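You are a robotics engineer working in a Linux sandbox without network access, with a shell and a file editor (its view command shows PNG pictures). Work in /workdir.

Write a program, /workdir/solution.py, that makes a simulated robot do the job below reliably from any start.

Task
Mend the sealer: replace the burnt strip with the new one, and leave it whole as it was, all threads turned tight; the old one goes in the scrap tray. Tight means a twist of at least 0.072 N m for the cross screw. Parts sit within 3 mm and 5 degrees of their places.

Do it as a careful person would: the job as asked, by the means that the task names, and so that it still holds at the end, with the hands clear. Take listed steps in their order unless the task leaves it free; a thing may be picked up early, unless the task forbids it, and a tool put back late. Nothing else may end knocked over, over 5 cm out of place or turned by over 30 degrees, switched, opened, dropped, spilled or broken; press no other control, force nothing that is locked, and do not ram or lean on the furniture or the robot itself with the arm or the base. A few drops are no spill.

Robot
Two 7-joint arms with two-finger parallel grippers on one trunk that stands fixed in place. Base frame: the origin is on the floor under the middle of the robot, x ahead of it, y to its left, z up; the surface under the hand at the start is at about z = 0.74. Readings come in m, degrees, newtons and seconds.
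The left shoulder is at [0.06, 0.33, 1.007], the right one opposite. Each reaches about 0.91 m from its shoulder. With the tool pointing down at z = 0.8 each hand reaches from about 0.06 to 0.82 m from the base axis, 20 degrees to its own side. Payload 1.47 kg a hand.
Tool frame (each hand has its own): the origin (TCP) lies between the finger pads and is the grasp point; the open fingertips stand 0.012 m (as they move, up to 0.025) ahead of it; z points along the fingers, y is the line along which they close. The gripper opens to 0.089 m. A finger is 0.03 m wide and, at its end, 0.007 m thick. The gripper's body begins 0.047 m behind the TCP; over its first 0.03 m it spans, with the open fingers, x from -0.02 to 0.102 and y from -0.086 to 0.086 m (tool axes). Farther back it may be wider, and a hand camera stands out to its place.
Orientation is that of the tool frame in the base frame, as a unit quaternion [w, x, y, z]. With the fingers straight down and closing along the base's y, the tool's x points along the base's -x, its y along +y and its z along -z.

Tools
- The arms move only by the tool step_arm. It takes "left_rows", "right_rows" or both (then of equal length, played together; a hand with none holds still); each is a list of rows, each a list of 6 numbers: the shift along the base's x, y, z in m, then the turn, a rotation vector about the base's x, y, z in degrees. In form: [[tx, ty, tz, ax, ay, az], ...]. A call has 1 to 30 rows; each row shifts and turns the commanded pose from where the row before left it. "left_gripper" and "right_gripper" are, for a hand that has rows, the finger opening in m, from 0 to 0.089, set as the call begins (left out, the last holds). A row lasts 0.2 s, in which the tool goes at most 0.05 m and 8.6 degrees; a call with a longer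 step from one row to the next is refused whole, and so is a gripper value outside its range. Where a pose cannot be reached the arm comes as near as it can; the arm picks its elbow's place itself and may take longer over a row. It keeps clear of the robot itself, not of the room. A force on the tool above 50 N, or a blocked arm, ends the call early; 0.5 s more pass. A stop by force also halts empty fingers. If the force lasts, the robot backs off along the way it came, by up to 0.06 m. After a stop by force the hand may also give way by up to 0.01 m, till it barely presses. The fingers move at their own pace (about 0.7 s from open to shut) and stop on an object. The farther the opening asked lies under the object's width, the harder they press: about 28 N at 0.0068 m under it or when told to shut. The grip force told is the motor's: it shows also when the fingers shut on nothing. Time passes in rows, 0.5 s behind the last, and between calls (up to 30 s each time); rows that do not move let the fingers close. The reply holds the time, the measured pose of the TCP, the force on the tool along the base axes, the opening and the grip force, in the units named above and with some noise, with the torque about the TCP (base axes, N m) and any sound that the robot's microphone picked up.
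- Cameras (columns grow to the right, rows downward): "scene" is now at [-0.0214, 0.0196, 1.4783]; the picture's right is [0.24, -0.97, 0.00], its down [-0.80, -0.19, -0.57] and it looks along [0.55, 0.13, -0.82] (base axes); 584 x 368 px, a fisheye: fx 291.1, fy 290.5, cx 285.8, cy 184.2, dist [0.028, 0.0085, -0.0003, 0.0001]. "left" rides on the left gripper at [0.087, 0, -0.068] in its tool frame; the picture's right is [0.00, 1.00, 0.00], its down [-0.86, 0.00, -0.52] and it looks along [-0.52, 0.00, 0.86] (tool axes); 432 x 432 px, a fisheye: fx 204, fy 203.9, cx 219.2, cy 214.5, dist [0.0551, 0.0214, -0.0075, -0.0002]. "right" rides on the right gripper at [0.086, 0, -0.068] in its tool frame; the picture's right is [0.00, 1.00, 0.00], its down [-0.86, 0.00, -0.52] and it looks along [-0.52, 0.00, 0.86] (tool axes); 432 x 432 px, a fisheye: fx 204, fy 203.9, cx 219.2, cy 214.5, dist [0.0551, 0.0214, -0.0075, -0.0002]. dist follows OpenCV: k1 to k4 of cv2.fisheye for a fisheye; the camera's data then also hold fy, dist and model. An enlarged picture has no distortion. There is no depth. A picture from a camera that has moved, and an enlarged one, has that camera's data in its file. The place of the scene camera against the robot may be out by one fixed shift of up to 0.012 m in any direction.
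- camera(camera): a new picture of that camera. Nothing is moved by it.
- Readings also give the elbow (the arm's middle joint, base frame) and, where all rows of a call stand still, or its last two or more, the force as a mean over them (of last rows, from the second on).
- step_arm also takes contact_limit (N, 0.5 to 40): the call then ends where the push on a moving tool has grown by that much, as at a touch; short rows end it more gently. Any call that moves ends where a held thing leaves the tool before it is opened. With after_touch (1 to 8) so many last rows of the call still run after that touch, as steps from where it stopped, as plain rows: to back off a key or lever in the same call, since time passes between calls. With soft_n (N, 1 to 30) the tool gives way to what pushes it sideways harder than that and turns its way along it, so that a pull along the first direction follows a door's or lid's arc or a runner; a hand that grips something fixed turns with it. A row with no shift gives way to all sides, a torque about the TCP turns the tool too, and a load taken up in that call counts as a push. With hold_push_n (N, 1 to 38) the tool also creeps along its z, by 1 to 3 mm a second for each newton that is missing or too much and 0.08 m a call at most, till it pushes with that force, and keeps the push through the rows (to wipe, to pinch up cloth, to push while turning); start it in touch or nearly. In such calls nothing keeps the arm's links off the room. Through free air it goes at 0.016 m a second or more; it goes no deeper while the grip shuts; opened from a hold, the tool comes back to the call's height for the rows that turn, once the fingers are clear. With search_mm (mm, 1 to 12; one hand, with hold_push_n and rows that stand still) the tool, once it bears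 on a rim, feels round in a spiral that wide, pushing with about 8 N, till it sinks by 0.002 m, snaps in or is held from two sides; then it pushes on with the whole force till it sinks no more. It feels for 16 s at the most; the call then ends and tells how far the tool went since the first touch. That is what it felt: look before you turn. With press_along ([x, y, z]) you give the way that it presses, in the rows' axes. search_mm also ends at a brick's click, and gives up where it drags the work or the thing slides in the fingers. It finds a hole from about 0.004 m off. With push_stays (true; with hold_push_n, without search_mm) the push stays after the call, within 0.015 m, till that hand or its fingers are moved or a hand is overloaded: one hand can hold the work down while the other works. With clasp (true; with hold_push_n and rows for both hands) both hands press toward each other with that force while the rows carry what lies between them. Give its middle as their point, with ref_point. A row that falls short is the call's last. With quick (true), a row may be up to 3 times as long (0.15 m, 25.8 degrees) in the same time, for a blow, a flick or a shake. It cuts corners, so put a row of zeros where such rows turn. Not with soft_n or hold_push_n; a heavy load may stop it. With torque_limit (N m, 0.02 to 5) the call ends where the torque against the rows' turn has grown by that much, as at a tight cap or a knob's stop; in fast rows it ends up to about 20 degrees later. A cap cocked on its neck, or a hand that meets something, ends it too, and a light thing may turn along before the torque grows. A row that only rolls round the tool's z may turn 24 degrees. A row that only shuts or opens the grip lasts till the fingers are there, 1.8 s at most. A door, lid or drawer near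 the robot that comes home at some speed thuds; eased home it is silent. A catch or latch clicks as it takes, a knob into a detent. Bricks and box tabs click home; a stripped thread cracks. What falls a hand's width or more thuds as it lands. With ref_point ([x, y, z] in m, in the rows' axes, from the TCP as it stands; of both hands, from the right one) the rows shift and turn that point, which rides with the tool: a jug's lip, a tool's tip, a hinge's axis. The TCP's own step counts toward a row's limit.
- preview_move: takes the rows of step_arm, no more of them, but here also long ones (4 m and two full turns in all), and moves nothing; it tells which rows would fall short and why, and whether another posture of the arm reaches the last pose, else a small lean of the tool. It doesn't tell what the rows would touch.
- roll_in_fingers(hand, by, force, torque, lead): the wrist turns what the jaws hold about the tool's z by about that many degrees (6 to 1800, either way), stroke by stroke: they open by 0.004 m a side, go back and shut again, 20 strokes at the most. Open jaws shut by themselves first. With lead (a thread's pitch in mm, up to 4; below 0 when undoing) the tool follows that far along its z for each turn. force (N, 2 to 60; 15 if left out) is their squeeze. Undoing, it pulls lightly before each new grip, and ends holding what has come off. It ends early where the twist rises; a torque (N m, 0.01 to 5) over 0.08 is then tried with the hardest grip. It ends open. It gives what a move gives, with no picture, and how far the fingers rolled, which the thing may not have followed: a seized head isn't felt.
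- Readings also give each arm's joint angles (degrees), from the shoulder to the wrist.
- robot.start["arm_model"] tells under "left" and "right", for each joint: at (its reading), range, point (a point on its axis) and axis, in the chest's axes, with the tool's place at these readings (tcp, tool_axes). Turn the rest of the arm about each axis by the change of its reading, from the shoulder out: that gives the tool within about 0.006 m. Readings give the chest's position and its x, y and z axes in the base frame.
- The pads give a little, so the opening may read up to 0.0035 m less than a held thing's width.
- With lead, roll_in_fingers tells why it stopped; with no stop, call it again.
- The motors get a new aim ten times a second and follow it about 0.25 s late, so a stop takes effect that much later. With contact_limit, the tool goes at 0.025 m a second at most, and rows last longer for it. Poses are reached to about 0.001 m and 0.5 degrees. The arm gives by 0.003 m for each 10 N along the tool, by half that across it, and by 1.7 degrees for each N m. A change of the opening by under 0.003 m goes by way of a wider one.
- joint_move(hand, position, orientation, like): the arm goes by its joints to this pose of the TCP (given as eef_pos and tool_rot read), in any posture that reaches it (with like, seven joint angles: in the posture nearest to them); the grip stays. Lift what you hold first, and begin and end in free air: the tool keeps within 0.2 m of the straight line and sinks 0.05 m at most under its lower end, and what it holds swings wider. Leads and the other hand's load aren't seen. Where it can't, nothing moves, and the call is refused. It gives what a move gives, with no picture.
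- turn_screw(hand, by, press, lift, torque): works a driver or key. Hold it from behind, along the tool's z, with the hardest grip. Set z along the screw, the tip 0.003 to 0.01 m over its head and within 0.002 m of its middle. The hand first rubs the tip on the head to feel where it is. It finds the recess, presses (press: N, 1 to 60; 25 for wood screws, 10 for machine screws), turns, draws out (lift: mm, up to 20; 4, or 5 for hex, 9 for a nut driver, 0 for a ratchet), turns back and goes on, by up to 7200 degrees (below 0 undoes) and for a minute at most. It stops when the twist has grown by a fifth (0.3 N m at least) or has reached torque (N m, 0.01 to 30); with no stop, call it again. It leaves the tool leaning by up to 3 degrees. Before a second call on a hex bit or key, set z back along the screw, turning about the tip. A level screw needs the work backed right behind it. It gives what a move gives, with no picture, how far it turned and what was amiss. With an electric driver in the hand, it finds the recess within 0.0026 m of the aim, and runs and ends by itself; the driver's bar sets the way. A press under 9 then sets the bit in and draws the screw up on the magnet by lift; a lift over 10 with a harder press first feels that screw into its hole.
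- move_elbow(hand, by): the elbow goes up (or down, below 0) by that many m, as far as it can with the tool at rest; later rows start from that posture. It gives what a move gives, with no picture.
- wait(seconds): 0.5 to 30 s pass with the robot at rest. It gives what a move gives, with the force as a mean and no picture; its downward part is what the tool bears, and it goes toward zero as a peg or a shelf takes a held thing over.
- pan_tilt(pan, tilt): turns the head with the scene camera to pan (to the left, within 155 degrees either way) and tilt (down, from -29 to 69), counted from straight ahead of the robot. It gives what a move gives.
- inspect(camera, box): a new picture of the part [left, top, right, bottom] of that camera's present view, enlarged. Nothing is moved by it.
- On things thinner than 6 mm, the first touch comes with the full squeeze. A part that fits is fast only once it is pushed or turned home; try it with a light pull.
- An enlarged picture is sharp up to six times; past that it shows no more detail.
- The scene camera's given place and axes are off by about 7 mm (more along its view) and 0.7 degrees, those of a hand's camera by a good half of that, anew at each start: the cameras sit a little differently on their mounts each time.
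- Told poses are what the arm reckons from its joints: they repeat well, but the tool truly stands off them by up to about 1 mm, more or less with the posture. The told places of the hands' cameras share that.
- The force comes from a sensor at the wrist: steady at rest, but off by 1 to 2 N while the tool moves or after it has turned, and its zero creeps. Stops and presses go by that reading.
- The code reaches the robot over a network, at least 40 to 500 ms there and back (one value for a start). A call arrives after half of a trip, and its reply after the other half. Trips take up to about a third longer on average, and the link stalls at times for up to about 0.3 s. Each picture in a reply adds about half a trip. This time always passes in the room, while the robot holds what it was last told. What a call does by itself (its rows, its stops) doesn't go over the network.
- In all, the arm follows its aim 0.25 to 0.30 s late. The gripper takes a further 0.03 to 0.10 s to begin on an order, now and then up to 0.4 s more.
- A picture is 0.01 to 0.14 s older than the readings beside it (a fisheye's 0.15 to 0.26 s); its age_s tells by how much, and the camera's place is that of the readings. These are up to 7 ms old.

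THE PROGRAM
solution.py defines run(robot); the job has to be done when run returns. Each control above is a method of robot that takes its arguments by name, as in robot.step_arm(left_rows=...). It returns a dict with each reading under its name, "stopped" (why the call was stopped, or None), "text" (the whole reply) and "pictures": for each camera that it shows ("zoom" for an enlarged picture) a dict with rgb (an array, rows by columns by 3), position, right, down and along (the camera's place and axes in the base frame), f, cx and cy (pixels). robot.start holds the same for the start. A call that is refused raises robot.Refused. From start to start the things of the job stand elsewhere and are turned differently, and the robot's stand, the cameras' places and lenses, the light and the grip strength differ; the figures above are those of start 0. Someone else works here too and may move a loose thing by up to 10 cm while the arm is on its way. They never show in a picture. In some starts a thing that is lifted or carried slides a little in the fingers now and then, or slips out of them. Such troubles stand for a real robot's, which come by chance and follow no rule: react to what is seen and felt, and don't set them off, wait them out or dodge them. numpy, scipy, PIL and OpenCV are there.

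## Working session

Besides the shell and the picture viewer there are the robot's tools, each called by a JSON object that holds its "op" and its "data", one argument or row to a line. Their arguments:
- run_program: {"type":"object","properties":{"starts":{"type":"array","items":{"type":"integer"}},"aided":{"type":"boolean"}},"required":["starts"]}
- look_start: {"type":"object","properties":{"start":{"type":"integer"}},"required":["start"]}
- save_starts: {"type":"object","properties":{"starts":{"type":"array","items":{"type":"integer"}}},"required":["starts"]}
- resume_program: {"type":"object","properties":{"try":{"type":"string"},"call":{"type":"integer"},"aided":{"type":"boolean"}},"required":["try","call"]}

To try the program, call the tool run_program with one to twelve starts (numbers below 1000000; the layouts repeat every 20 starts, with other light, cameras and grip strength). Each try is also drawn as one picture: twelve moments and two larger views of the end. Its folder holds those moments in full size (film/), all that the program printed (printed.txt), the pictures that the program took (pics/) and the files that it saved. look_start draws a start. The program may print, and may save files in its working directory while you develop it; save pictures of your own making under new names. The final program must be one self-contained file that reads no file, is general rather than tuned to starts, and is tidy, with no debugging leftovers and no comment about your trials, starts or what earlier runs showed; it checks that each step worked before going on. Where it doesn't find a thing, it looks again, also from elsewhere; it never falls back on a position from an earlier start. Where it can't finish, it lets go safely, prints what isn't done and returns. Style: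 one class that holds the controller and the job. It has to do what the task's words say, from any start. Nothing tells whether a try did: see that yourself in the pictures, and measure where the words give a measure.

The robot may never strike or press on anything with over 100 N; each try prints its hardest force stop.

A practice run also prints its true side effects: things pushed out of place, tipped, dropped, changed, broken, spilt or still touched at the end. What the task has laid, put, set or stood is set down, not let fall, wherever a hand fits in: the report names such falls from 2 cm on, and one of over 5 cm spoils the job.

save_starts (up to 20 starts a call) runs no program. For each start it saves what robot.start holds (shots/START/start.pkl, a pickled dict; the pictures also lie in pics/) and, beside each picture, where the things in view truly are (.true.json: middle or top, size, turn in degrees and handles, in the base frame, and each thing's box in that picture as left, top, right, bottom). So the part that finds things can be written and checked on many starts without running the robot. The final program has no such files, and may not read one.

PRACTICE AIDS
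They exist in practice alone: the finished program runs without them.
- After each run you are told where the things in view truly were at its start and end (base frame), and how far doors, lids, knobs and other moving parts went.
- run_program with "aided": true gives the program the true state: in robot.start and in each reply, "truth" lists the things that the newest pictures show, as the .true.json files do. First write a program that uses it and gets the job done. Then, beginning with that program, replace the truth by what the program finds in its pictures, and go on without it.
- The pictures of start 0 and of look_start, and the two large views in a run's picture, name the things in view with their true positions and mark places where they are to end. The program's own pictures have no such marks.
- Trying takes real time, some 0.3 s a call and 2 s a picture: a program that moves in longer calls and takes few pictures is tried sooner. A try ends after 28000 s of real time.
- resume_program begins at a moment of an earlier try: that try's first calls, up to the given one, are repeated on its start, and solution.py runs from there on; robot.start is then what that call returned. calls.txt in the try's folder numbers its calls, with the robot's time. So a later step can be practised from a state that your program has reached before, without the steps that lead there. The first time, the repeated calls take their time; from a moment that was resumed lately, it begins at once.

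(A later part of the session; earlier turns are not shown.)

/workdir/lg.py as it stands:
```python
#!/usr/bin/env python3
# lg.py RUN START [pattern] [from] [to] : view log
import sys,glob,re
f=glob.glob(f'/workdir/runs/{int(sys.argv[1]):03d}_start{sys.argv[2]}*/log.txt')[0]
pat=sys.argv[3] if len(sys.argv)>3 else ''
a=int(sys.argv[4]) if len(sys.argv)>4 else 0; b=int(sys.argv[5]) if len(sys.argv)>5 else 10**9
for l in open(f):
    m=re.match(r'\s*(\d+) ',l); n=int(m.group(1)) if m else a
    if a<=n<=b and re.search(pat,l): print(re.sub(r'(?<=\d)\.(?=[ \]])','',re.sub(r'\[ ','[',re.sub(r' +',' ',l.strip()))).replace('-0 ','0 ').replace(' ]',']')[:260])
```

{"op": "run_program", "data": {
  "starts": [222,223,230,231,232,233,234,235,236,237,238,239],
  "aided": true
}}

```text
start 222: the program ran to its end; ended at 2924 s after 1361 calls; force stops 0; side effects: sealer driver is still touched; picture: runs/039_start222/film.png
truly, at the start (base frame, m): new strip middle [0.322, 0.3, 0.764], turned -90.0 degrees; strip cover middle [0.452, 0.03, 0.82], turned -90.0 degrees; sealer arm middle [0.452, 0.027, 0.851], turned -90.0 degrees; hinge pin middle [0.445, 0.182, 0.846], turned -90.0 degrees; sealer scrap top [0.53, -0.305, 0.756], turned -90.0 degrees; sealer body middle [0.451, 0.03, 0.805], turned -90.0 degrees; leaflet middle [0.685, 0.2, 0.885], turned -90.0 degrees; cross screwdriver middle [0.312, -0.27, 0.767], turned 90.0 degrees; sealer board middle [0.517, 0.0, 0.754], turned -90.0 degrees; scrap tray middle [0.53, -0.305, 0.762], turned -90.0 degrees
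truly, at the end (base frame, m): strip cover middle [0.451, 0.03, 0.82], turned -90.0 degrees; sealer arm middle [0.347, 0.016, 0.773], turned -90.0 degrees; hinge pin middle [0.446, 0.307, 0.761], turned -90.0 degrees; cross screw middle [0.451, -0.088, 0.813], turned -19.0 degrees; burnt strip middle [0.527, -0.308, 0.76], turned -90.0 degrees; sealer scrap top [0.53, -0.305, 0.756], turned -90.0 degrees; cross screwdriver middle [0.53, 0.081, 0.883], turned 94.0 degrees; sealer body middle [0.45, 0.03, 0.805], turned -90.0 degrees; sealer board middle [0.517, 0.0, 0.754], turned -90.0 degrees; leaflet middle [0.685, 0.2, 0.885], turned -90.0 degrees; scrap tray middle [0.53, -0.305, 0.762], turned -90.0 degrees
Trying to tighten the left screw: the driver slipped out of the fingers.
Trying to T wrench: the hands met wrongly.
Trying to T wrench: the hands met wrongly.
Trying to T wrench: the hands met wrongly.
Trying to T wrench: the hands met wrongly.

start 223: the program ran to its end; ended at 2752 s after 1317 calls; force stops 0; side effects: sealer driver is still touched; picture: runs/039_start223/film.png
truly, at the start (base frame, m): new strip middle [0.272, 0.25, 0.764], turned -90.0 degrees; strip cover middle [0.402, -0.02, 0.82], turned -90.0 degrees; sealer arm middle [0.402, -0.023, 0.851], turned -90.0 degrees; hinge pin middle [0.395, 0.132, 0.846], turned -90.0 degrees; sealer scrap top [0.48, -0.355, 0.756], turned -90.0 degrees; sealer body middle [0.4, -0.02, 0.805], turned -90.0 degrees; leaflet middle [0.635, 0.15, 0.885], turned -90.0 degrees; sealer board middle [0.467, -0.05, 0.754], turned -90.0 degrees; cross screwdriver middle [0.262, -0.32, 0.767], turned 90.0 degrees
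truly, at the end (base frame, m): strip cover middle [0.401, -0.019, 0.82], turned -90.0 degrees; sealer arm middle [0.297, -0.024, 0.773], turned -90.0 degrees; hinge pin middle [0.397, 0.253, 0.761], turned -90.0 degrees; cross screw middle [0.402, 0.098, 0.813], turned 92.0 degrees; burnt strip middle [0.478, -0.364, 0.76], turned -90.0 degrees; sealer scrap top [0.48, -0.355, 0.756], turned -90.0 degrees; cross screwdriver middle [0.487, -0.009, 0.949], turned -4.0 degrees; sealer body middle [0.401, -0.02, 0.805], turned -90.0 degrees; sealer board middle [0.467, -0.05, 0.754], turned -90.0 degrees; leaflet middle [0.635, 0.15, 0.885], turned -90.0 degrees; scrap tray middle [0.48, -0.355, 0.762], turned -90.0 degrees
Trying to set the left screw in: something is in the way of the left screw.
Trying to tighten the left screw: the driver slipped out of the fingers.

start 230: the program ran to its end; ended at 2904 s after 1318 calls; force stops 0; side effects: none; picture: runs/039_start230/film.png
truly, at the start (base frame, m): new strip middle [0.272, 0.3, 0.764], turned -90.0 degrees; strip cover middle [0.402, 0.03, 0.82], turned -90.0 degrees; sealer arm middle [0.402, 0.027, 0.851], turned -90.0 degrees; hinge pin middle [0.395, 0.182, 0.846], turned -90.0 degrees; sealer scrap top [0.48, -0.305, 0.756], turned -90.0 degrees; sealer body middle [0.4, 0.03, 0.805], turned -90.0 degrees; leaflet middle [0.635, 0.2, 0.885], turned -90.0 degrees; sealer board middle [0.467, 0.0, 0.754], turned -90.0 degrees; cross screwdriver middle [0.262, -0.27, 0.767], turned 90.0 degrees
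truly, at the end (base frame, m): strip cover middle [0.403, 0.03, 0.82], turned -90.0 degrees; sealer arm middle [0.297, 0.027, 0.773], turned -90.0 degrees; hinge pin middle [0.395, 0.301, 0.761], turned -90.0 degrees; cross screw middle [0.402, -0.088, 0.813], turned 150.0 degrees; burnt strip middle [0.481, -0.305, 0.76], turned -90.0 degrees; sealer scrap top [0.48, -0.305, 0.756], turned -90.0 degrees; sealer body middle [0.401, 0.03, 0.805], turned -90.0 degrees; sealer board middle [0.467, 0.0, 0.754], turned -90.0 degrees; cross screwdriver middle [0.26, -0.27, 0.767], turned 89.0 degrees; scrap tray middle [0.48, -0.305, 0.762], turned -90.0 degrees; leaflet middle [0.635, 0.2, 0.885], turned -90.0 degrees
Trying to T wrench 2: the left hand missed the driver.

start 231: the program ran to its end; ended at 2979 s after 1125 calls; force stops 0; side effects: sealer driver is still touched; picture: runs/039_start231/film.png
truly, at the start (base frame, m): new strip middle [0.272, 0.3, 0.764], turned -90.0 degrees; strip cover middle [0.402, 0.03, 0.82], turned -90.0 degrees; sealer arm middle [0.402, 0.027, 0.851], turned -90.0 degrees; hinge pin middle [0.395, 0.182, 0.846], turned -90.0 degrees; sealer scrap top [0.48, -0.305, 0.756], turned -90.0 degrees; leaflet middle [0.635, 0.2, 0.885], turned -90.0 degrees; sealer body middle [0.401, 0.03, 0.805], turned -90.0 degrees; sealer board middle [0.467, 0.0, 0.754], turned -90.0 degrees; cross screwdriver middle [0.262, -0.27, 0.767], turned 90.0 degrees
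truly, at the end (base frame, m): strip cover middle [0.403, 0.03, 0.82], turned -90.0 degrees; sealer arm middle [0.298, 0.027, 0.773], turned -90.0 degrees; hinge pin middle [0.396, 0.302, 0.761], turned -90.0 degrees; cross screw middle [0.402, 0.148, 0.813], turned 167.0 degrees; cross screw middle [0.402, -0.088, 0.818], turned -176.0 degrees; burnt strip middle [0.478, -0.306, 0.76], turned -90.0 degrees; sealer scrap top [0.48, -0.305, 0.756], turned -90.0 degrees; cross screwdriver middle [0.41, 0.15, 0.924], turned 132.0 degrees; sealer body middle [0.401, 0.03, 0.805], turned -90.0 degrees; leaflet middle [0.635, 0.2, 0.885], turned -90.0 degrees; sealer board middle [0.467, 0.0, 0.754], turned -90.0 degrees; scrap tray middle [0.48, -0.305, 0.762], turned -90.0 degrees

start 232: the program ran to its end; ended at 2912 s after 1287 calls; force stops 0; side effects: sealer driver is still touched; picture: runs/039_start232/film.png
truly, at the start (base frame, m): new strip middle [0.272, 0.3, 0.764], turned -90.0 degrees; strip cover middle [0.402, 0.03, 0.82], turned -90.0 degrees; sealer arm middle [0.402, 0.027, 0.851], turned -90.0 degrees; hinge pin middle [0.395, 0.182, 0.846], turned -90.0 degrees; sealer scrap top [0.48, -0.305, 0.756], turned -90.0 degrees; sealer body middle [0.401, 0.03, 0.805], turned -90.0 degrees; leaflet middle [0.635, 0.2, 0.885], turned -90.0 degrees; sealer board middle [0.467, 0.0, 0.754], turned -90.0 degrees; cross screwdriver middle [0.262, -0.27, 0.767], turned 90.0 degrees; scrap tray middle [0.48, -0.305, 0.762], turned -90.0 degrees
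truly, at the end (base frame, m): strip cover middle [0.402, 0.029, 0.82], turned -90.0 degrees; sealer arm middle [0.298, 0.017, 0.773], turned -90.0 degrees; hinge pin middle [0.397, 0.307, 0.761], turned -90.0 degrees; cross screw middle [0.402, -0.088, 0.813], turned -11.0 degrees; burnt strip middle [0.478, -0.308, 0.76], turned -90.0 degrees; sealer scrap top [0.48, -0.305, 0.756], turned -90.0 degrees; cross screwdriver middle [0.415, -0.262, 0.937], turned -90.0 degrees; scrap tray middle [0.48, -0.305, 0.762], turned -90.0 degrees; sealer body middle [0.401, 0.03, 0.805], turned -90.0 degrees; leaflet middle [0.635, 0.2, 0.885], turned -90.0 degrees; sealer board middle [0.467, 0.0, 0.754], turned -90.0 degrees
Trying to T wrench 2: the left hand missed the driver.

start 233: the program ran to its end; ended at 2846 s after 1305 calls; force stops 0; side effects: sealer driver is still touched; picture: runs/039_start233/film.png
truly, at the start (base frame, m): new strip middle [0.322, 0.35, 0.764], turned -90.0 degrees; strip cover middle [0.452, 0.08, 0.82], turned -90.0 degrees; sealer arm middle [0.452, 0.077, 0.851], turned -90.0 degrees; hinge pin middle [0.445, 0.232, 0.846], turned -90.0 degrees; sealer scrap top [0.53, -0.255, 0.756], turned -90.0 degrees; cross screwdriver middle [0.312, -0.22, 0.767], turned 90.0 degrees; sealer body middle [0.451, 0.08, 0.805], turned -90.0 degrees; scrap tray middle [0.53, -0.255, 0.762], turned -90.0 degrees; sealer board middle [0.517, 0.05, 0.754], turned -90.0 degrees
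truly, at the end (base frame, m): strip cover middle [0.453, 0.081, 0.82], turned -90.0 degrees; sealer arm middle [0.346, 0.066, 0.773], turned -90.0 degrees; hinge pin middle [0.445, 0.352, 0.761], turned -90.0 degrees; cross screw middle [0.452, -0.038, 0.813], turned 145.0 degrees; burnt strip middle [0.528, -0.258, 0.76], turned -90.0 degrees; sealer scrap top [0.53, -0.255, 0.756], turned -90.0 degrees; cross screwdriver middle [0.313, -0.218, 0.768], turned 89.0 degrees; scrap tray middle [0.53, -0.255, 0.762], turned -90.0 degrees; sealer body middle [0.451, 0.08, 0.805], turned -90.0 degrees; sealer board middle [0.517, 0.05, 0.754], turned -90.0 degrees

start 234: the program ran to its end; ended at 2866 s after 1130 calls; force stops 0; side effects: sealer driver is still touched; picture: runs/039_start234/film.png
truly, at the start (base frame, m): new strip middle [0.272, 0.3, 0.764], turned -90.0 degrees; strip cover middle [0.402, 0.03, 0.82], turned -90.0 degrees; sealer arm middle [0.402, 0.027, 0.851], turned -90.0 degrees; hinge pin middle [0.395, 0.182, 0.846], turned -90.0 degrees; sealer scrap top [0.48, -0.305, 0.756], turned -90.0 degrees; sealer body middle [0.4, 0.03, 0.805], turned -90.0 degrees; leaflet middle [0.635, 0.2, 0.885], turned -90.0 degrees; sealer board middle [0.467, 0.0, 0.754], turned -90.0 degrees; cross screwdriver middle [0.262, -0.27, 0.767], turned 90.0 degrees; scrap tray middle [0.48, -0.305, 0.762], turned -90.0 degrees
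truly, at the end (base frame, m): strip cover middle [0.402, 0.029, 0.82], turned -90.0 degrees; sealer arm middle [0.298, 0.029, 0.773], turned -90.0 degrees; hinge pin middle [0.397, 0.303, 0.761], turned -89.0 degrees; cross screw middle [0.402, -0.088, 0.814], turned 45.0 degrees; burnt strip middle [0.479, -0.305, 0.76], turned -91.0 degrees; sealer scrap top [0.48, -0.305, 0.756], turned -90.0 degrees; cross screwdriver middle [0.401, -0.088, 0.955], turned 180.0 degrees; sealer body middle [0.401, 0.03, 0.805], turned -90.0 degrees; sealer board middle [0.467, 0.0, 0.754], turned -90.0 degrees; scrap tray middle [0.48, -0.305, 0.762], turned -90.0 degrees; leaflet middle [0.635, 0.2, 0.885], turned -90.0 degrees

start 235: the program ran to its end; ended at 2969 s after 1188 calls; force stops 0; side effects: sealer driver is still touched; picture: runs/039_start235/film.png
truly, at the start (base frame, m): new strip middle [0.372, 0.25, 0.764], turned -90.0 degrees; strip cover middle [0.502, -0.02, 0.82], turned -90.0 degrees; sealer arm middle [0.502, -0.023, 0.851], turned -90.0 degrees; hinge pin middle [0.495, 0.132, 0.846], turned -90.0 degrees; sealer scrap top [0.58, -0.355, 0.756], turned -90.0 degrees; cross screwdriver middle [0.362, -0.32, 0.767], turned 90.0 degrees; sealer body middle [0.5, -0.02, 0.805], turned -90.0 degrees; scrap tray middle [0.58, -0.355, 0.762], turned -90.0 degrees; leaflet middle [0.735, 0.15, 0.885], turned -90.0 degrees; sealer board middle [0.567, -0.05, 0.754], turned -90.0 degrees
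truly, at the end (base frame, m): strip cover middle [0.503, -0.019, 0.82], turned -90.0 degrees; sealer arm middle [0.398, -0.035, 0.773], turned -90.0 degrees; hinge pin middle [0.496, 0.256, 0.761], turned -90.0 degrees; cross screw middle [0.502, -0.138, 0.815], turned 45.0 degrees; burnt strip middle [0.578, -0.358, 0.76], turned -90.0 degrees; sealer scrap top [0.58, -0.355, 0.756], turned -90.0 degrees; cross screwdriver middle [0.497, -0.139, 0.919], turned 136.0 degrees; sealer body middle [0.5, -0.02, 0.805], turned -90.0 degrees; sealer board middle [0.567, -0.05, 0.754], turned -90.0 degrees; scrap tray middle [0.58, -0.355, 0.762], turned -90.0 degrees; leaflet middle [0.735, 0.15, 0.885], turned -90.0 degrees

start 236: the program ran to its end; ended at 3086 s after 1167 calls; force stops 0; side effects: sealer driver is still touched; picture: runs/039_start236/film.png
truly, at the start (base frame, m): new strip middle [0.272, 0.25, 0.764], turned -90.0 degrees; strip cover middle [0.402, -0.02, 0.82], turned -90.0 degrees; sealer arm middle [0.402, -0.023, 0.851], turned -90.0 degrees; hinge pin middle [0.395, 0.132, 0.846], turned -90.0 degrees; sealer scrap top [0.48, -0.355, 0.756], turned -90.0 degrees; sealer body middle [0.4, -0.02, 0.805], turned -90.0 degrees; leaflet middle [0.635, 0.15, 0.885], turned -90.0 degrees; sealer board middle [0.467, -0.05, 0.754], turned -90.0 degrees; cross screwdriver middle [0.262, -0.32, 0.767], turned 90.0 degrees
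truly, at the end (base frame, m): strip cover middle [0.401, -0.02, 0.82], turned -90.0 degrees; sealer arm middle [0.298, -0.033, 0.773], turned -90.0 degrees; hinge pin middle [0.398, 0.257, 0.761], turned -90.0 degrees; cross screw middle [0.402, -0.138, 0.813], turned -29.0 degrees; burnt strip middle [0.48, -0.356, 0.76], turned -91.0 degrees; sealer scrap top [0.48, -0.355, 0.756], turned -90.0 degrees; cross screwdriver middle [0.487, -0.06, 0.908], turned -89.0 degrees; sealer body middle [0.4, -0.02, 0.805], turned -90.0 degrees; sealer board middle [0.467, -0.05, 0.754], turned -90.0 degrees; leaflet middle [0.635, 0.15, 0.885], turned -90.0 degrees; scrap tray middle [0.48, -0.355, 0.762], turned -90.0 degrees

start 237: the program ran to its end; ended at 2817 s after 1284 calls; force stops 0; side effects: sealer driver is still touched; picture: runs/039_start237/film.png
truly, at the start (base frame, m): new strip middle [0.322, 0.3, 0.764], turned -90.0 degrees; strip cover middle [0.452, 0.03, 0.82], turned -90.0 degrees; sealer arm middle [0.452, 0.027, 0.851], turned -90.0 degrees; hinge pin middle [0.445, 0.182, 0.846], turned -90.0 degrees; sealer scrap top [0.53, -0.305, 0.756], turned -90.0 degrees; sealer body middle [0.451, 0.03, 0.805], turned -90.0 degrees; cross screwdriver middle [0.312, -0.27, 0.767], turned 90.0 degrees; sealer board middle [0.517, 0.0, 0.754], turned -90.0 degrees; leaflet middle [0.685, 0.2, 0.885], turned -90.0 degrees; scrap tray middle [0.53, -0.305, 0.762], turned -90.0 degrees
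truly, at the end (base frame, m): strip cover middle [0.453, 0.03, 0.82], turned -90.0 degrees; sealer arm middle [0.348, 0.018, 0.773], turned -90.0 degrees; hinge pin middle [0.447, 0.302, 0.761], turned -90.0 degrees; cross screw middle [0.452, -0.088, 0.813], turned -76.0 degrees; burnt strip middle [0.529, -0.306, 0.76], turned -90.0 degrees; sealer scrap top [0.53, -0.305, 0.756], turned -90.0 degrees; cross screwdriver middle [0.453, -0.091, 0.92], turned -73.0 degrees; sealer body middle [0.451, 0.03, 0.805], turned -90.0 degrees; sealer board middle [0.517, 0.0, 0.754], turned -90.0 degrees; scrap tray middle [0.53, -0.305, 0.762], turned -90.0 degrees; leaflet middle [0.685, 0.2, 0.885], turned -90.0 degrees
Trying to undo the right screw: the left hand has met something on its way.

start 238: the program ran to its end; ended at 2801 s after 1444 calls; force stops 0; side effects: none; picture: runs/039_start238/film.png
truly, at the start (base frame, m): new strip middle [0.372, 0.25, 0.764], turned -90.0 degrees; strip cover middle [0.502, -0.02, 0.82], turned -90.0 degrees; sealer arm middle [0.502, -0.023, 0.851], turned -90.0 degrees; hinge pin middle [0.495, 0.132, 0.846], turned -90.0 degrees; sealer scrap top [0.58, -0.355, 0.756], turned -90.0 degrees; sealer body middle [0.5, -0.02, 0.805], turned -90.0 degrees; cross screwdriver middle [0.362, -0.32, 0.767], turned 90.0 degrees; leaflet middle [0.735, 0.15, 0.885], turned -90.0 degrees; sealer board middle [0.567, -0.05, 0.754], turned -90.0 degrees
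truly, at the end (base frame, m): strip cover middle [0.501, -0.02, 0.82], turned -90.0 degrees; sealer arm middle [0.502, -0.023, 0.851], turned -90.0 degrees; hinge pin middle [0.496, 0.131, 0.846], turned -89.0 degrees; cross screw middle [0.502, 0.098, 0.813], turned -89.0 degrees; burnt strip middle [0.578, -0.366, 0.76], turned -90.0 degrees; sealer scrap top [0.58, -0.355, 0.756], turned -90.0 degrees; cross screwdriver middle [0.363, -0.321, 0.767], turned 90.0 degrees; scrap tray middle [0.58, -0.355, 0.762], turned -90.0 degrees
The sealer is mended.

start 239: the program ran to its end; ended at 2777 s after 1309 calls; force stops 0; side effects: sealer driver is still touched; picture: runs/039_start239/film.png
truly, at the start (base frame, m): new strip middle [0.372, 0.25, 0.764], turned -90.0 degrees; strip cover middle [0.502, -0.02, 0.82], turned -90.0 degrees; sealer arm middle [0.502, -0.023, 0.851], turned -90.0 degrees; hinge pin middle [0.495, 0.132, 0.846], turned -90.0 degrees; sealer scrap top [0.58, -0.355, 0.756], turned -90.0 degrees; sealer body middle [0.5, -0.02, 0.805], turned -90.0 degrees; cross screwdriver middle [0.362, -0.32, 0.767], turned 90.0 degrees; leaflet middle [0.735, 0.15, 0.885], turned -90.0 degrees; scrap tray middle [0.58, -0.355, 0.762], turned -90.0 degrees; sealer board middle [0.567, -0.05, 0.754], turned -90.0 degrees
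truly, at the end (base frame, m): strip cover middle [0.502, -0.02, 0.82], turned -90.0 degrees; sealer arm middle [0.398, -0.032, 0.773], turned -90.0 degrees; hinge pin middle [0.498, 0.258, 0.761], turned -90.0 degrees; cross screw middle [0.502, -0.138, 0.813], turned -113.0 degrees; burnt strip middle [0.578, -0.358, 0.76], turned -89.0 degrees; sealer scrap top [0.58, -0.355, 0.756], turned -90.0 degrees; cross screwdriver middle [0.578, -0.009, 0.904], turned 165.0 degrees; sealer body middle [0.501, -0.02, 0.805], turned -90.0 degrees; scrap tray middle [0.58, -0.355, 0.762], turned -90.0 degrees; sealer board middle [0.567, -0.05, 0.754], turned -90.0 degrees; leaflet middle [0.735, 0.15, 0.885], turned -90.0 degrees
Trying to T wrench 2: the left arm fell short of its aim.
```

```bash
cd /workdir; for r in runs/039_start*; do echo "$(basename $r) $(stat -c %y $r/state0.pkl | cut -c12-19) $(stat -c %y $r/log.txt | cut -c12-19) $(stat -c %y $r/film.png | cut -c12-19) $(grep -E 'STEP (4|7|15|17) |END' $r/log.txt | awk '{printf "[%s: %s/%s] ", $4, $2, $NF}')"; done; for r in runs/038_start*; do echo "$(basename $r) $(stat -c %y $r/state0.pkl | cut -c12-19) $(stat -c %y $r/log.txt | cut -c12-19) $(stat -c %y $r/film.png | cut -c12-19) $(grep -E 'STEP (4|7|15|17) |END' $r/log.txt | awk '{printf "[%s: %s/%s] ", $4, $2, $NF}')"; done; uptime
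```

```text
039_start222 17:27:03 18:57:04 00:00:00 [4: 266/628] [7: 1095/1973] [15: 1503/2531] [17: 2528/4544] 
039_start223 17:28:52 18:59:00 00:00:00 [4: 252/650] [7: 1278/2294] [15: 1708/3090] [17: 2556/4900] 
039_start230 17:28:55 18:58:57 00:00:00 [4: 277/655] [7: 1185/2066] [15: 1664/2820] [17: 2457/4447] 
039_start231 17:27:08 19:00:50 00:00:00 [4: 295/631] [7: 1414/2403] [15: 1870/3151] 
039_start232 17:25:02 18:55:04 00:00:00 [4: 278/636] [7: 1272/2289] [15: 1685/2939] [17: 2531/4675] 
039_start233 17:28:35 18:58:36 00:00:00 [4: 280/671] [7: 1190/2167] [15: 1632/2899] [17: 2342/4403] 
039_start234 17:24:55 18:54:56 00:00:00 [4: 305/654] [7: 1258/2194] [15: 1777/2987] 
039_start235 17:25:02 18:55:07 00:00:00 [4: 299/645] [7: 1379/2396] [15: 1902/3232] 
039_start236 17:27:04 18:57:10 00:00:00 [4: 329/697] [7: 1573/2573] [15: 2092/3394] [17: 3019/5279] 
039_start237 17:26:41 18:57:00 00:00:00 [4: 242/578] [7: 1663/3028] [15: 2034/3694] 
039_start238 17:25:03 18:47:45 00:00:00 [4: 250/591] [7: 999/1825] [15: 1444/2465] [17: 2183/3927] [real: 2801/4961] 
039_start239 17:28:54 18:59:18 00:00:00 [4: 249/645] [7: 1168/2070] [15: 1540/2683] [17: 2478/4675] 
038_start200 15:10:08 16:33:17 00:00:00 [4: 323/551] [7: 1332/2075] [real: 4474/4989] 
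038_start201 15:09:33 16:09:24 00:00:00 [4: 243/427] [7: 1089/1805] [15: 1558/2600] [17: 2214/3448] [real: 2383/3591] 
038_start202 15:09:36 16:16:28 00:00:00 [4: 284/460] [7: 977/1438] [15: 1430/2184] [17: 2270/3394] [real: 2955/4012] 
038_start203 15:10:10 15:22:39 00:00:00 [4: 240/495] [real: 455/749] 
038_start204 15:10:11 16:23:57 00:00:00 [4: 325/534] [7: 1668/2570] [15: 2657/3467] [17: 3518/4259] [real: 3749/4426] 
038_start205 15:10:12 15:52:38 00:00:00 [4: 249/479] [7: 1117/1751] [real: 1669/2547] 
038_start206 15:09:36 16:32:58 00:00:00 [4: 284/473] [7: 1072/1619] [15: 2229/3187] [17: 3654/4760] [real: 3852/5001] 
038_start207 15:10:54 16:19:06 00:00:00 [4: 331/502] [7: 1318/1983] [real: 3546/4092] 
038_start208 15:09:36 16:16:20 00:00:00 [4: 318/537] [7: 1397/2249] [15: 1895/2914] [17: 2790/3843] [real: 3009/4004] 
038_start209 15:10:49 16:06:34 00:00:00 [4: 244/481] [7: 883/1357] [15: 1251/1981] [17: 2096/3206] [real: 2267/3345] 
038_start213 15:10:53 16:45:41 00:00:00 [4: 316/506] [7: 2044/3048] [15: 3273/4022] [17: 4407/5378] [real: 4653/5688] 
038_start215 15:10:51 16:07:08 00:00:00 [4: 256/493] [7: 974/1527] [15: 1454/2286] [17: 2112/3195] [real: 2334/3378] 
 19:27:21 up 20:33,  0 users,  load average: 0.25, 0.10, 0.03
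```

```bash
cd /workdir; for s in 222 223 230 231 232 233 234 235 236 237 238 239; do echo "== $s"; ./lg.py 039 $s 'STEP (1[7-9]|2)|TROUBLE|SLIP|WRENCH|DRIVER False|CAPPED|END' | grep -v 'STEP 2 ' | cut -c1-110; done
```

```text
== 222
924 1880 SLIP driver real [81.08 0.95 213.59 -66.78 -70.72 66.9]
924 1880 TROUBLE the driver slipped out of the fingers
1161 2528 STEP 17 T wrench real 4544
1194 2617 WRENCH d 0.044 yaw 20 push 71 went 86.0
1206 2637 DRIVER False tip [0 0 186.9] lean [0 -0] w 32.3
1213 2646 DRIVER False tip [0 0 185.8] lean [0 -0] w 32.8
1232 2682 TROUBLE the hands met wrongly
1245 2709 DRIVER False tip [0 0 182.7] lean [0 -0] w 32.3
1252 2718 DRIVER False tip [0 0 182.1] lean [0 -0] w 32.3
1271 2753 TROUBLE the hands met wrongly
1284 2780 DRIVER False tip [0 0 178.1] lean [0 -0] w 32.3
1291 2789 DRIVER False tip [0 0 177.3] lean [0 -0] w 32.3
1309 2822 TROUBLE the hands met wrongly
1322 2849 DRIVER False tip [0 0 175.3] lean [0 -0] w 32.3
1329 2858 DRIVER False tip [0 0 173.8] lean [0 -0] w 32.3
1347 2894 TROUBLE the hands met wrongly
1360 2920 DRIVER False tip [0 0 179.7] lean [0 -0] w 31.2
1362 2923 CAPPED
== 223
815 1632 TROUBLE something is in the way of the left screw
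906 1733 SLIP driver real [-127.48 -309.78 35.8 -3.85 0 -52.4]
906 1733 TROUBLE the driver slipped out of the fingers
1222 2556 STEP 17 T wrench real 4900
1255 2641 WRENCH d 0.044 yaw 0 push 66 went 49.0
1267 2661 DRIVER False tip [-24 -0.3 202.2] lean [-8 -0.1] w 19.5
1276 2674 DRIVER False tip [-24.5 -0.2 204.1] lean [-7.8 -0.1] w 19.5
1318 2752 CAPPED
== 230
1091 2457 STEP 17 T wrench real 4447
1124 2548 WRENCH d 0.044 yaw 0 push 64 went 53.0
1136 2569 DRIVER False tip [-30.2 -0.6 201.3] lean [-9.8 -0.2] w 19.5
1145 2584 DRIVER False tip [-31 -0.5 203.9] lean [-9.7 -0.2] w 19.5
1201 2683 STEP 18 T wrench 2 real 4947
1226 2742 TROUBLE the left hand missed the driver
1261 2804 STEP 19 put the driver back real 5172
1304 2885 STEP 20 set the arm in its fork real 5360
1319 2904 CAPPED
== 231
1126 2979 CAPPED
== 232
1099 2531 STEP 17 T wrench real 4675
1132 2618 WRENCH d 0.0 yaw 0 push 47 went 68.0
1144 2638 DRIVER False tip [0.2 0 149.9] lean [0.3 0] w 28.9
1151 2648 DRIVER False tip [0.2 0 149.9] lean [0.3 0] w 28.9
1207 2746 STEP 18 T wrench 2 real 5074
1232 2805 TROUBLE the left hand missed the driver
1267 2866 STEP 19 put the driver back real 5322
1288 2912 CAPPED
== 233
1057 2342 STEP 17 T wrench real 4403
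1090 2430 WRENCH d 0.036 yaw 0 push 34 went 54.0
1102 2450 DRIVER False tip [-40.8 -1.5 185.6] lean [-14.9 -0.6] w 29.7
1111 2463 DRIVER False tip [-45.2 -0.9 189.1] lean [-15.6 -0.3] w 29.7
1167 2561 STEP 18 T wrench 2 real 4791
1200 2650 WRENCH d 0.036 yaw 0 push 55 went 74.0
1212 2670 DRIVER False tip [-0.1 0 183.6] lean [0 0] w 29.7
1219 2680 DRIVER False tip [-0.1 0 182.2] lean [0 0] w 29.7
1275 2779 STEP 19 put the driver back real 5250
1306 2846 CAPPED
== 234
1131 2866 CAPPED
== 235
984 2299 DRIVER False tip [-16 1.4 157.6] lean [-4.8 0.7] w 28.8
991 2309 DRIVER False tip [-16 1.4 157.8] lean [-4.7 0.7] w 28.8
1189 2969 CAPPED
== 236
1143 3019 STEP 17 T wrench real 5279
1168 3086 CAPPED
== 237
227 310 TROUBLE the left hand has met something on its way
235 320 DRIVER False tip [0 2.4 210.2] lean [0.2 0.8] w 19.7
242 328 DRIVER False tip [-0.1 2.5 210.3] lean [0.2 0.8] w 19.7
1152 2432 DRIVER False tip [-2.2 0.2 157.6] lean [-0.2 0.3] w 29.2
1285 2817 CAPPED
== 238
1082 2183 STEP 17 T wrench real 3927
1115 2269 WRENCH d 0.0 yaw 0 push 48 went 66.0
1127 2288 DRIVER False tip [0 0 149.8] lean [0.1 0] w 28.9
1134 2296 DRIVER False tip [0 0 150.3] lean [0.1 0] w 28.9
1190 2387 STEP 18 T wrench 2 real 4261
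1223 2474 WRENCH d 0.02 yaw 20 push 60 went 74.0
1235 2494 DRIVER False tip [-0.7 0 163.1] lean [-0.2 0] w 29.7
1242 2502 DRIVER False tip [-0.7 0 162.3] lean [-0.2 0] w 29.7
1299 2595 STEP 19 put the driver back real 4604
1342 2670 STEP 20 set the arm in its fork real 4732
1403 2743 STEP 21 push the hinge pin in real 4864
1442 2796 STEP 22 clear the hands real 4955
1444 2801 END real 4961
== 239
336 651 DRIVER False tip [-1.6 0.3 156.9] lean [-0.2 0.2] w 29.2
343 658 DRIVER False tip [-0.9 3.3 198] lean [0.7 1.2] w 29.2
1151 2478 STEP 17 T wrench real 4675
1184 2560 WRENCH d 0.044 yaw 20 push 39 went 43.0
1196 2578 DRIVER False tip [-22.4 -0.8 202.9] lean [-7.1 -0.3] w 19.5
1205 2590 DRIVER False tip [-20.9 -0.8 204.5] lean [-6.2 -0.3] w 19.5
1261 2678 STEP 18 T wrench 2 real 5185
1293 2752 TROUBLE the left arm fell short of its aim
1301 2762 DRIVER False tip [-3.4 -0.4 196.6] lean [-0.7 -0.1] w 29.6
1308 2771 DRIVER False tip [-3.5 -0.4 196.6] lean [-0.7 -0.1] w 29.6
1310 2777 CAPPED
```

```bash
cd /workdir; ./lg.py 039 222 '' 1194 1233 | grep -v ' inspect\| camera\| wait' | cut -c1-170; ./lg.py 039 223 '' 796 820 | grep -v ' inspect\| camera\| wait' | cut -c1-170
```

```text
/workdir/runs/039_start222
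1194 2617 step_ l 23 [427.4 69.2 969.1] [-0.2 -0.3 19.8] F [1.5, -0.2, -0.4] w 32.3 [3, -4, 31, 121, 3, 62, -127]
1194 2617 WRENCH d 0.044 yaw 20 push 71 went 86.0
1195 2620 step_ l 11 [427.2 69.7 1068.2] [-0.1 0.1 19.9] F [0.1, 0.1, -1.0] w 32.3
1197 2621 truth cross screwdriver [6 53 157] yaw 23.0 tilt 104 z [55 260]
1198 2622 step_ l 2 [426.7 70 1091.1] [-0.1 0.2 19.9] F [0.1, -0.1, -0.9] w 32.3
1199 2625 step_ l 11 [533.1 39.5 1091.2] [-0.3 -0.3 89.8] F [0.1, -0.7, -1.2] w 32.3
1200 2630 step_ l 19 [532.8 39.8 1001.9] [-0.3 -0.3 89.8] F [0.1, 0.0, -0.6] w 32.3 [9, 17, 27, 92, -8, 73, -53]
1201 2634 step_ l 23 [532.8 39.6 938.9] [-0.3 -0.3 89.8] F [0.0, -0.1, -1.0] w 32.3 [9, 19, 26, 100, -9, 63, -52] stopped in row 19 (left hand): TOUCH;
1202 2636 step_ l 4 [532.6 39.7 988.7] [-0.1 -0.1 89.8] F [0.1, 0.1, -1.0] w 32.3
1206 2637 fit205 driver H 0.03 moved [7.44 -0.47 -0.52 2.62 0.1 -11.73] at [81.07 17.12 140.89 -58.99 -72.59 61.32]
1206 2637 DRIVER False tip [0 0 186.9] lean [0 -0] w 32.3
1206 2637 truth cross screwdriver [80 46 79] yaw 92.0 tilt 105 z [-24 181]
1207 2640 step_ l 1 [532.6 40 984] [0.3 0.3 90.3] F [-0.1, -0.3, -0.6] w 32.3
1208 2643 step_ l 23 [532.4 39.8 937.8] [0.3 0.3 90.4] F [0.2, -0.2, -0.7] w 32.8 [9, 19, 26, 99, -9, 64, -52] stopped in row 14 (left hand): TOUCH;
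1209 2645 step_ l 4 [531.8 39.4 988] [0.3 0.3 90.3] F [0.0, 0.0, -1.0] w 32.8
1213 2646 fit206 driver H 0.03 moved [7.87 -0.56 -0.63 1.56 0.19 -11.3] at [80.06 16.76 141.41 -59.53 -73 61.7]
1213 2646 DRIVER False tip [0 0 185.8] lean [0 -0] w 32.8
1213 2646 truth cross screwdriver [78 46 78] yaw 94.0 tilt 105 z [-24 180]
1214 2655 step_ r 26 [468.6 -250.2 950.7] [0 0.1 90] F [-0.5, 0.5, 0.2] w 57.6 [6, -9, 5, 130, 1, 60, 101]
1215 2656 step_ l 4 [532.3 40 1044.2] [0.1 0.1 90.3] F [0.1, -0.1, -1.1] w 32.8
1216 2660 step_ l 14 [537.7 3.6 1043] [0 68.4 166.4] F [-0.2, -0.4, -1.0] w 32.3
1217 2664 step_ l 16 [539.3 3.7 966.2] [0.2 70 165.8] F [0.6, 0.8, 3.4] w 32.3 [1, 13, 23, 113, 53, 48, -12]
1218 2665 step_ r 1 [468.1 -250 950.4] [0 0.1 90.1] F [-0.3, 0.3, 0.3] w 69.6
1219 2667 step_ r 7 [539.5 -128.3 1000.3] [34.3 -34.4 84.9] F [0.4, 0.6, -0.1] w 69.6
1223 2668 fit207 driver H 0.39 moved [-3.17 -34.11 0.06 0.32 -0.02 -14.15] at [89.56 -25.69 152.49 7.85 -62.12 154.62]
1229 2668 fit208 driver H 0.10 moved [-0.09 0.13 3.09 -8.67 -0.01 -0.19] at [87.4 -52.65 130.66 0.31 -80.12 160.82]
1230 2675 step_ r 1 [539.8 -128.5 1000.6] [34.3 -34.5 84.9] F [0.5, 0.6, -0.2] w 65.6
1231 2676 step_ r 1 [539 -128.4 1000.5] [34.3 -34.5 84.9] F [-0.3, 0.3, -0.3] w 65.6
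1232 2682 step_ r 26 [539.6 -69.8 938.8] [34.3 -34.4 84.9] F [-0.9, -0.1, 0.5] w 65.6 [11, 10, 4, 118, 55, 54, 70] stopped in row 24 (right hand): TOUCH;
1232 2682 TROUBLE the hands met wrongly
1233 2683 step_ r 1 [538.6 -70 939.2] [34.3 -34.5 84.9] F [0.1, -0.1, 0.3] w 77.6
/workdir/runs/039_start223
797 1609 fit146 left screw 0.97 moved [-0.18 0.07 0 0 0 -0.01] at [-60.64 -304.41 -46 0 0 0.56]
798 1610 step_ r 1 [341.9 -320.1 801.4] [0.1 0 -89.4] F [-0.2, 0.1, -0.1] w 14.0
799 1613 step_ r 7 [342.3 -320.4 793.4] [0.1 0 -89.4] F [-0.2, -0.1, 1.0] w 14.3 stopped in row 7 (right hand): TOUCH;
801 1614 fit147 left screw 0.96 moved [-0.02 -0.04 0 0 0 -0.01] at [-60.65 -304.45 -46 0 0 0.55]
802 1615 step_ r 1 [341.3 -319.3 793.4] [0.1 0 -89.4] F [0.2, -0.1, 0.0] w 14.3
803 1616 step_ r 1 [341.8 -319.3 793.6] [0 -0.1 -89.4] F [0.8, -0.1, 0.3] w 8.8
804 1618 step_ r 5 [341.7 -319.3 811.6] [0 -0.1 -89.4] F [-0.1, 0.3, -0.3] w 8.8
805 1620 step_ r 7 [341.7 -319.5 901.7] [0 -0.1 -89.4] F [0.1, -0.3, -0.2] w 8.8
806 1624 step_ r 15 [402.3 103.9 901.7] [-0.4 -0.3 -89.8] F [0.1, 0.0, 0.1] w 8.8 [48, 20, 5, 103, -2, 58, -37]
807 1625 step_ r 2 [401.6 102.8 892.1] [-0.3 -0.3 -89.8] F [-0.3, 0.3, 0.0] w 8.8
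812 1626 fit148 left screw H 0.92 moved [0.03 -1.94 -0.03 -1.71 -0.16 0] at [-0.72 116.45 52.84 -1.92 -0.16 0.06]
812 1626 fit149 body 0.79 moved [0.66 -0.22 0 0 0 0.16] at [402.78 -21 814 0 0 0.28]
813 1628 step_ r 1 [401.4 104.3 892.7] [1.1 1.1 -89.8] F [-0.2, -0.1, -0.1] w 8.8
814 1631 step_ r 9 [402.3 104 859.8] [1.1 1.1 -89.8] F [-0.1, -0.2, 0.9] w 8.8 stopped in row 9 (right hand): TOUCH;
815 1632 step_ r 6 [401.7 104.1 879.2] [1.1 1.1 -89.8] F [0.0, 0.1, -0.2] w 8.8
815 1632 TROUBLE something is in the way of the left screw
816 1634 step_ r 5 [401.8 104.1 898] [1.3 1.1 -89.8] F [0.0, 0.0, 0.0] w 8.8
817 1635 step_ r 1 [402.8 104.2 893.2] [1.1 1.9 -89.8] F [0.1, 0.0, -0.4] w 8.8
```

```bash
cd /workdir; for s in 231 234 237; do echo "== $s"; ./lg.py 039 $s 'STEP 1[5-7]|HEIGHT|turn \{' | sed -n '/STEP 15/,$p' | sed "s/'time_s': [0-9.]*, //; s/threaded None//" | cut -c1-110; done; for s in 223 230 233 235 237 238 239; do echo -n "$s: "; awk '/DRIVER False/{f=1} f&&/driver H/{printf "%s ", $6} /DRIVER True/{if(f)printf "| "; f=0}' runs/039_start$s/log.txt; echo; done
```

```text
== 231
868 1870 STEP 15 tighten the left screw real 3151
920 1962 HEIGHT left screw 5.0 
923 2029 turn {'stopped': None, 'turned': 807.0}
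942 2061 HEIGHT left screw 3.0 
945 2117 turn {'stopped': None, 'turned': 321.0}
962 2144 HEIGHT left screw 2.0 
965 2210 turn {'stopped': None, 'turned': 654.0}
982 2238 HEIGHT left screw 0.1 
985 2306 turn {'stopped': 'the bit has found no recess', 'turned': 0.0}
1002 2335 HEIGHT left screw 0.4 
1005 2404 turn {'stopped': 'the bit has found no recess', 'turned': 0.0}
1022 2436 HEIGHT left screw -0.2 
1025 2504 turn {'stopped': 'the bit has found no recess', 'turned': 0.0}
1042 2535 HEIGHT left screw -0.0 
1045 2588 turn {'stopped': None, 'turned': 231.0}
1062 2616 HEIGHT left screw 0.0 
1065 2685 turn {'stopped': 'the bit has found no recess', 'turned': 0.0}
1082 2713 HEIGHT left screw 0.3 
1085 2782 turn {'stopped': 'the bit has found no recess', 'turned': 0.0}
1102 2812 HEIGHT left screw -0.4 
1105 2880 turn {'stopped': 'the bit has found no recess', 'turned': 0.0}
1122 2912 HEIGHT left screw -0.1 
1125 2979 turn {'stopped': None, 'turned': 111.0}
== 234
844 1777 STEP 15 tighten the left screw real 2987
896 1871 HEIGHT left screw 5.1 
899 1934 turn {'stopped': None, 'turned': 271.0}
916 1963 HEIGHT left screw 4.2 
919 2020 turn {'stopped': None, 'turned': 271.0}
936 2047 HEIGHT left screw 4.3 
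939 2090 turn {'stopped': 'it turns freely and follows no thread', 'turned': 463.0}
956 2118 HEIGHT left screw 4.1 
959 2187 turn {'stopped': 'the bit has found no recess', 'turned': 0.0}
976 2215 HEIGHT left screw 4.5 
979 2287 turn {'stopped': None, 'turned': 121.0}
996 2316 HEIGHT left screw 4.0 
999 2395 turn {'stopped': None, 'turned': 171.0}
1016 2423 HEIGHT left screw 3.3 
1019 2485 turn {'stopped': None, 'turned': 171.0}
1036 2513 HEIGHT left screw 2.3 
1039 2576 turn {'stopped': 'the twist has grown', 'turned': 996.0}
1056 2603 HEIGHT left screw 0.0 
1059 2626 turn {'stopped': 'the twist has grown', 'turned': 4.0}
1076 2656 HEIGHT left screw 0.1 
1076 2656 STEP 16 tighten the right screw real 4872
1093 2682 HEIGHT right screw 5.9 
1096 2751 turn {'stopped': None, 'turned': 888.0}
1114 2780 HEIGHT right screw 3.7 
1117 2838 turn {'stopped': None, 'turned': 622.0}
== 237
1027 2034 STEP 15 tighten the left screw real 3694
1079 2112 HEIGHT left screw 4.8 
1082 2179 turn {'stopped': None, 'turned': 121.0}
1099 2204 HEIGHT left screw 5.1 
1102 2256 turn {'stopped': None, 'turned': 736.0}
1119 2279 HEIGHT left screw 2.9 
1122 2337 turn {'stopped': None, 'turned': 706.0}
1139 2360 HEIGHT left screw 1.2 
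1142 2413 turn {'stopped': 'the twist has grown', 'turned': 440.0}
1202 2519 HEIGHT left screw -0.3 
1205 2554 turn {'stopped': 'the twist has grown', 'turned': 17.0}
1222 2578 HEIGHT left screw -0.1 
1222 2578 STEP 16 tighten the right screw real 4803
1239 2598 HEIGHT right screw 5.3 
1242 2666 turn {'stopped': None, 'turned': 868.0}
1260 2691 HEIGHT right screw 3.5 
1263 2751 turn {'stopped': None, 'turned': 918.0}
1281 2775 HEIGHT right screw 1.4 
1284 2817 turn {'stopped': 'the twist has grown', 'turned': 354.0}
223: 0.90 0.89 0.81 0.96 
230: 0.89 0.88 0.70 1.00 0.95 | 
233: 0.94 0.87 0.87 0.97 0.94 | 0.03 0.53 0.87 0.97 0.92 | 
235: 0.95 0.89 0.84 0.96 0.93 | 
237: 0.87 0.93 0.86 0.97 0.97 | 0.96 | 
238: 0.03 0.85 0.88 1.00 0.92 | 0.06 0.93 0.83 0.99 0.91 | 
239: 0.96 0.90 0.45 0.97 0.98 | 0.90 0.92 0.82 1.00 0.97 | 0.97 
```

```bash
cd /workdir; ./lg.py 039 231 'DRIVER|left screw [01]|turn_|truth cross screw|step_ l 8 ' 900 1130 | grep -v '\-11[0-9] ' | cut -c1-150 | head -75; grep -h 'CAL' runs/039_start231/log.txt; for r in runs/039_start*; do echo -n "$(basename $r | cut -c10-):$(grep -c 'turn {.*no recess' $r/log.txt)/$(grep -c 'turn {' $r/log.txt) "; done
```

```text
913 1952 DRIVER True tip [-3.6 0.7 157.9] lean [-0.4 0.3] w 28.8
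913 1952 truth cross screwdriver [77 11 90] yaw -177.0 tilt 86 z [-12 193]
920 1962 truth cross screw [0 117 4] yaw 160.0 tilt 0 z [-4 12]
922 1967 step_ l 8 [402.3 145.8 989.2] [-0.1 -0.1 90.3] F [0.0, 0.1, -0.5] w 28.8
923 2029 turn_ l 0 [399.3 149.4 984.1] [0.9 2 -40.5] F [-1.7, -1.1, 1.5] w 28.8 [87, -26, -51, 129, -21, 72, -174] turned: 807.0
924 2032 step_ l 8 [399.1 148.1 1013.9] [0.9 2 -40.5] F [-0.2, -0.1, -0.5] w 28.8
928 2042 step_ l 8 [482.6 37.6 995.2] [0 0.4 90.3] F [1.5, 1.3, -2.5] w 28.8
935 2052 DRIVER True tip [-6.6 0.2 157.6] lean [-1.5 0.1] w 28.8
935 2052 truth cross screwdriver [79 11 90] yaw 167.0 tilt 87 z [-13 193]
942 2061 truth cross screw [0 117 2] yaw 54.0 tilt 0 z [-6 10]
944 2066 step_ l 8 [400.9 142.8 986.7] [-0.1 0 89.7] F [0.2, -0.5, -0.6] w 28.8
945 2117 turn_ l 0 [398.4 149 985.4] [0.2 2.2 4.9] F [-1.0, -1.3, 0.4] w 28.8 [36, -16, -8, 130, -1, 68, -146] turned: 321.0
946 2119 step_ l 8 [399 149.3 1015.2] [0.2 2.2 4.9] F [0.3, 0.2, -0.7] w 28.8
955 2135 DRIVER True tip [-3.9 0.2 157.9] lean [-0.6 0.1] w 28.8
955 2135 truth cross screwdriver [77 4 90] yaw 177.0 tilt 87 z [-13 193]
962 2144 truth cross screw [0 117 1] yaw -80.0 tilt 0 z [-7 9]
964 2150 step_ l 8 [402 145.7 986.7] [-0.1 -0.1 90.4] F [0.1, 0.0, -1.1] w 28.8
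965 2210 turn_ l 0 [398.1 148.5 981.3] [0.5 3.1 -1.1] F [-1.3, -1.1, 0.6] w 28.8 [34, -15, -6, 129, 0, 68, -153] turned: 654.0
966 2212 step_ l 8 [399.6 148.6 1010.9] [0.5 3.1 -1.1] F [0.0, 0.0, -0.4] w 28.8
975 2228 DRIVER True tip [-3.9 0.3 157.7] lean [-0.6 0.2] w 28.8
975 2228 truth cross screwdriver [78 9 90] yaw 176.0 tilt 87 z [-13 193]
982 2238 HEIGHT left screw 0.1 threaded None
982 2238 truth cross screw [0 117 -1] yaw 175.0 tilt 0 z [-9 7]
984 2244 step_ l 8 [401.4 144.7 984.8] [-0.1 -0.1 89.9] F [-0.3, 0.1, -0.8] w 28.8
985 2306 turn_ l 0 [405.4 153.7 974.4] [5 0.5 -172.6] F [0.1, 0.2, -0.1] w 28.8 [12, -19, 15, 135, 3, 61, 32] turned: 0.0 | stopped: the bit has found
986 2309 step_ l 8 [404 154.1 1004.3] [4.8 0.5 -172.7] F [0.4, -0.1, -1.5] w 28.8
995 2325 DRIVER True tip [-4 0.3 157.8] lean [-0.6 0.1] w 28.8
995 2325 truth cross screwdriver [79 7 90] yaw -154.0 tilt 87 z [-13 193]
1002 2335 HEIGHT left screw 0.4 threaded None
1002 2335 truth cross screw [1 117 -1] yaw 175.0 tilt 0 z [-9 7]
1004 2341 step_ l 8 [402.8 145.7 985] [-0.3 -0.1 119.9] F [-0.6, -0.1, -1.0] w 28.8
1005 2404 turn_ l 0 [402.1 153.4 974.3] [4 1.6 -125.3] F [0.2, 0.2, -0.9] w 28.8 [-1, -19, 27, 133, 6, 63, 77] turned: 0.0 | stopped: the bit has foun
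1006 2407 step_ l 8 [401.6 152.2 1004.4] [4 1.6 -125.3] F [0.1, -0.4, -0.4] w 28.8
1015 2427 DRIVER True tip [-4 0.2 158] lean [-0.4 0.2] w 28.8
1015 2427 truth cross screwdriver [77 10 90] yaw 149.0 tilt 87 z [-12 193]
1022 2436 truth cross screw [1 117 -1] yaw 175.0 tilt 0 z [-9 7]
1024 2441 step_ l 8 [400.6 144.9 984.3] [0.1 0.2 59.9] F [-0.6, -0.2, -0.6] w 28.8
1025 2504 turn_ l 0 [404.5 150.1 974.1] [3.2 2.3 -105.2] F [-0.3, 0.5, -0.2] w 28.8 [-16, -21, 42, 131, 11, 65, 93] turned: 0.0 | stopped: the bit has
1026 2507 step_ l 8 [404.3 148.8 1004.2] [3 2.3 -105.3] F [-0.4, 0.0, -0.7] w 28.8
1035 2526 DRIVER True tip [-3.8 0.2 158] lean [-0.3 0.1] w 28.8
1035 2526 truth cross screwdriver [77 7 90] yaw 179.0 tilt 87 z [-13 193]
1042 2535 truth cross screw [1 117 -1] yaw 175.0 tilt 0 z [-9 7]
1044 2540 step_ l 8 [401.2 145.8 984] [-0.1 -0.1 90.2] F [-0.3, 0.5, -0.8] w 28.8
1045 2588 turn_ l 0 [406.6 154.1 978.9] [0.1 2.9 6.7] F [-1.0, -0.5, 0.8] w 28.8 [13, -14, 12, 129, 5, 68, -150] turned: 231.0
1046 2591 step_ l 8 [409 154.3 1009.2] [0.1 2.9 6.7] F [-0.3, -0.1, -0.6] w 28.8
1055 2607 DRIVER True tip [-4.3 0.1 157.9] lean [-0.5 0.1] w 28.8
1055 2607 truth cross screwdriver [78 9 90] yaw -178.0 tilt 87 z [-13 193]
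1062 2616 HEIGHT left screw 0.0 threaded None
1062 2616 truth cross screw [0 117 -1] yaw 175.0 tilt 0 z [-9 7]
1064 2622 step_ l 8 [401.6 144.3 984.5] [-0.1 -0.3 90.3] F [-0.1, -0.5, -1.1] w 28.8
1065 2685 turn_ l 0 [407.6 149.2 974.3] [3.4 0.9 -176.5] F [0.5, 0.0, -0.4] w 28.8 [2, -18, 24, 133, 7, 62, 26] turned: 0.0 | stopped: the bit has fou
1066 2687 step_ l 8 [406.7 148.9 1004.1] [3.4 0.7 -176.5] F [-0.1, -0.3, -0.5] w 28.8
1075 2703 DRIVER True tip [-4.5 0.2 157.8] lean [-0.6 0.1] w 28.8
1075 2703 truth cross screwdriver [79 7 90] yaw -151.0 tilt 87 z [-12 193]
1082 2713 HEIGHT left screw 0.3 threaded None
1082 2713 truth cross screw [1 117 -1] yaw 175.0 tilt 0 z [-9 7]
1084 2719 step_ l 8 [403.8 145.7 985] [0.1 0.1 120] F [-0.4, -0.1, -0.7] w 28.8
1085 2782 turn_ l 0 [400.4 154.9 974.4] [3.4 1.1 -149.1] F [0.0, 0.1, 0.0] w 28.8 [-6, -21, 31, 134, 9, 63, 50] turned: 0.0 | stopped: the bit has fou
1086 2784 step_ l 8 [399.6 154.1 1004.3] [3.4 1.1 -149.2] F [-0.1, -0.1, -0.9] w 28.8
1095 2803 DRIVER True tip [-3.8 -0.1 157.9] lean [-0.2 0.1] w 28.8
1095 2803 truth cross screwdriver [76 10 91] yaw 153.0 tilt 87 z [-12 193]
1102 2812 truth cross screw [1 117 -1] yaw 175.0 tilt 0 z [-9 7]
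1104 2817 step_ l 8 [399.7 145.6 983.7] [0 0.1 59.8] F [0.0, 0.0, -0.1] w 28.8
1105 2880 turn_ l 0 [401.7 155.1 974.1] [2.8 1.5 -119.1] F [0.8, 0.8, -1.0] w 28.8 [-19, -23, 42, 133, 14, 65, 76] turned: 0.0 | stopped: the bit has 
1106 2883 step_ l 8 [400.9 154.3 1004.1] [2.9 1.5 -119] F [0.3, -0.4, -1.1] w 28.8
1115 2902 DRIVER True tip [-3.5 0.1 157.9] lean [-0.1 0.1] w 28.8
1115 2902 truth cross screwdriver [76 9 90] yaw -178.0 tilt 87 z [-12 193]
1122 2912 truth cross screw [1 117 -1] yaw 175.0 tilt 0 z [-9 7]
1124 2917 step_ l 8 [402.3 145.8 984.1] [0.1 0.1 90.2] F [-0.3, 0.4, -0.3] w 28.8
1125 2979 turn_ l 0 [409.3 146 979.5] [0.1 2.7 2.2] F [-1.1, -0.5, 0.9] w 28.8 [12, -13, 14, 128, 5, 67, -154] turned: 111.0
  36     56 CAL left 0.81 [-4.36  0.29 -3.51 -0.53 -0.08  0.09] [416.72  15.24 814.     0.     0.    -0.24]
 141    216 CAL right 0.81 [ 0.44  4.1  -5.03  0.24  0.05 -0.02] [401.14  30.56 814.     0.     0.    -0.1 ]
222:2/19 223:0/19 230:0/17 231:9/22 232:0/19 233:0/16 234:1/19 235:1/20 236:0/21 237:3/24 238:0/16 239:1/19 
```

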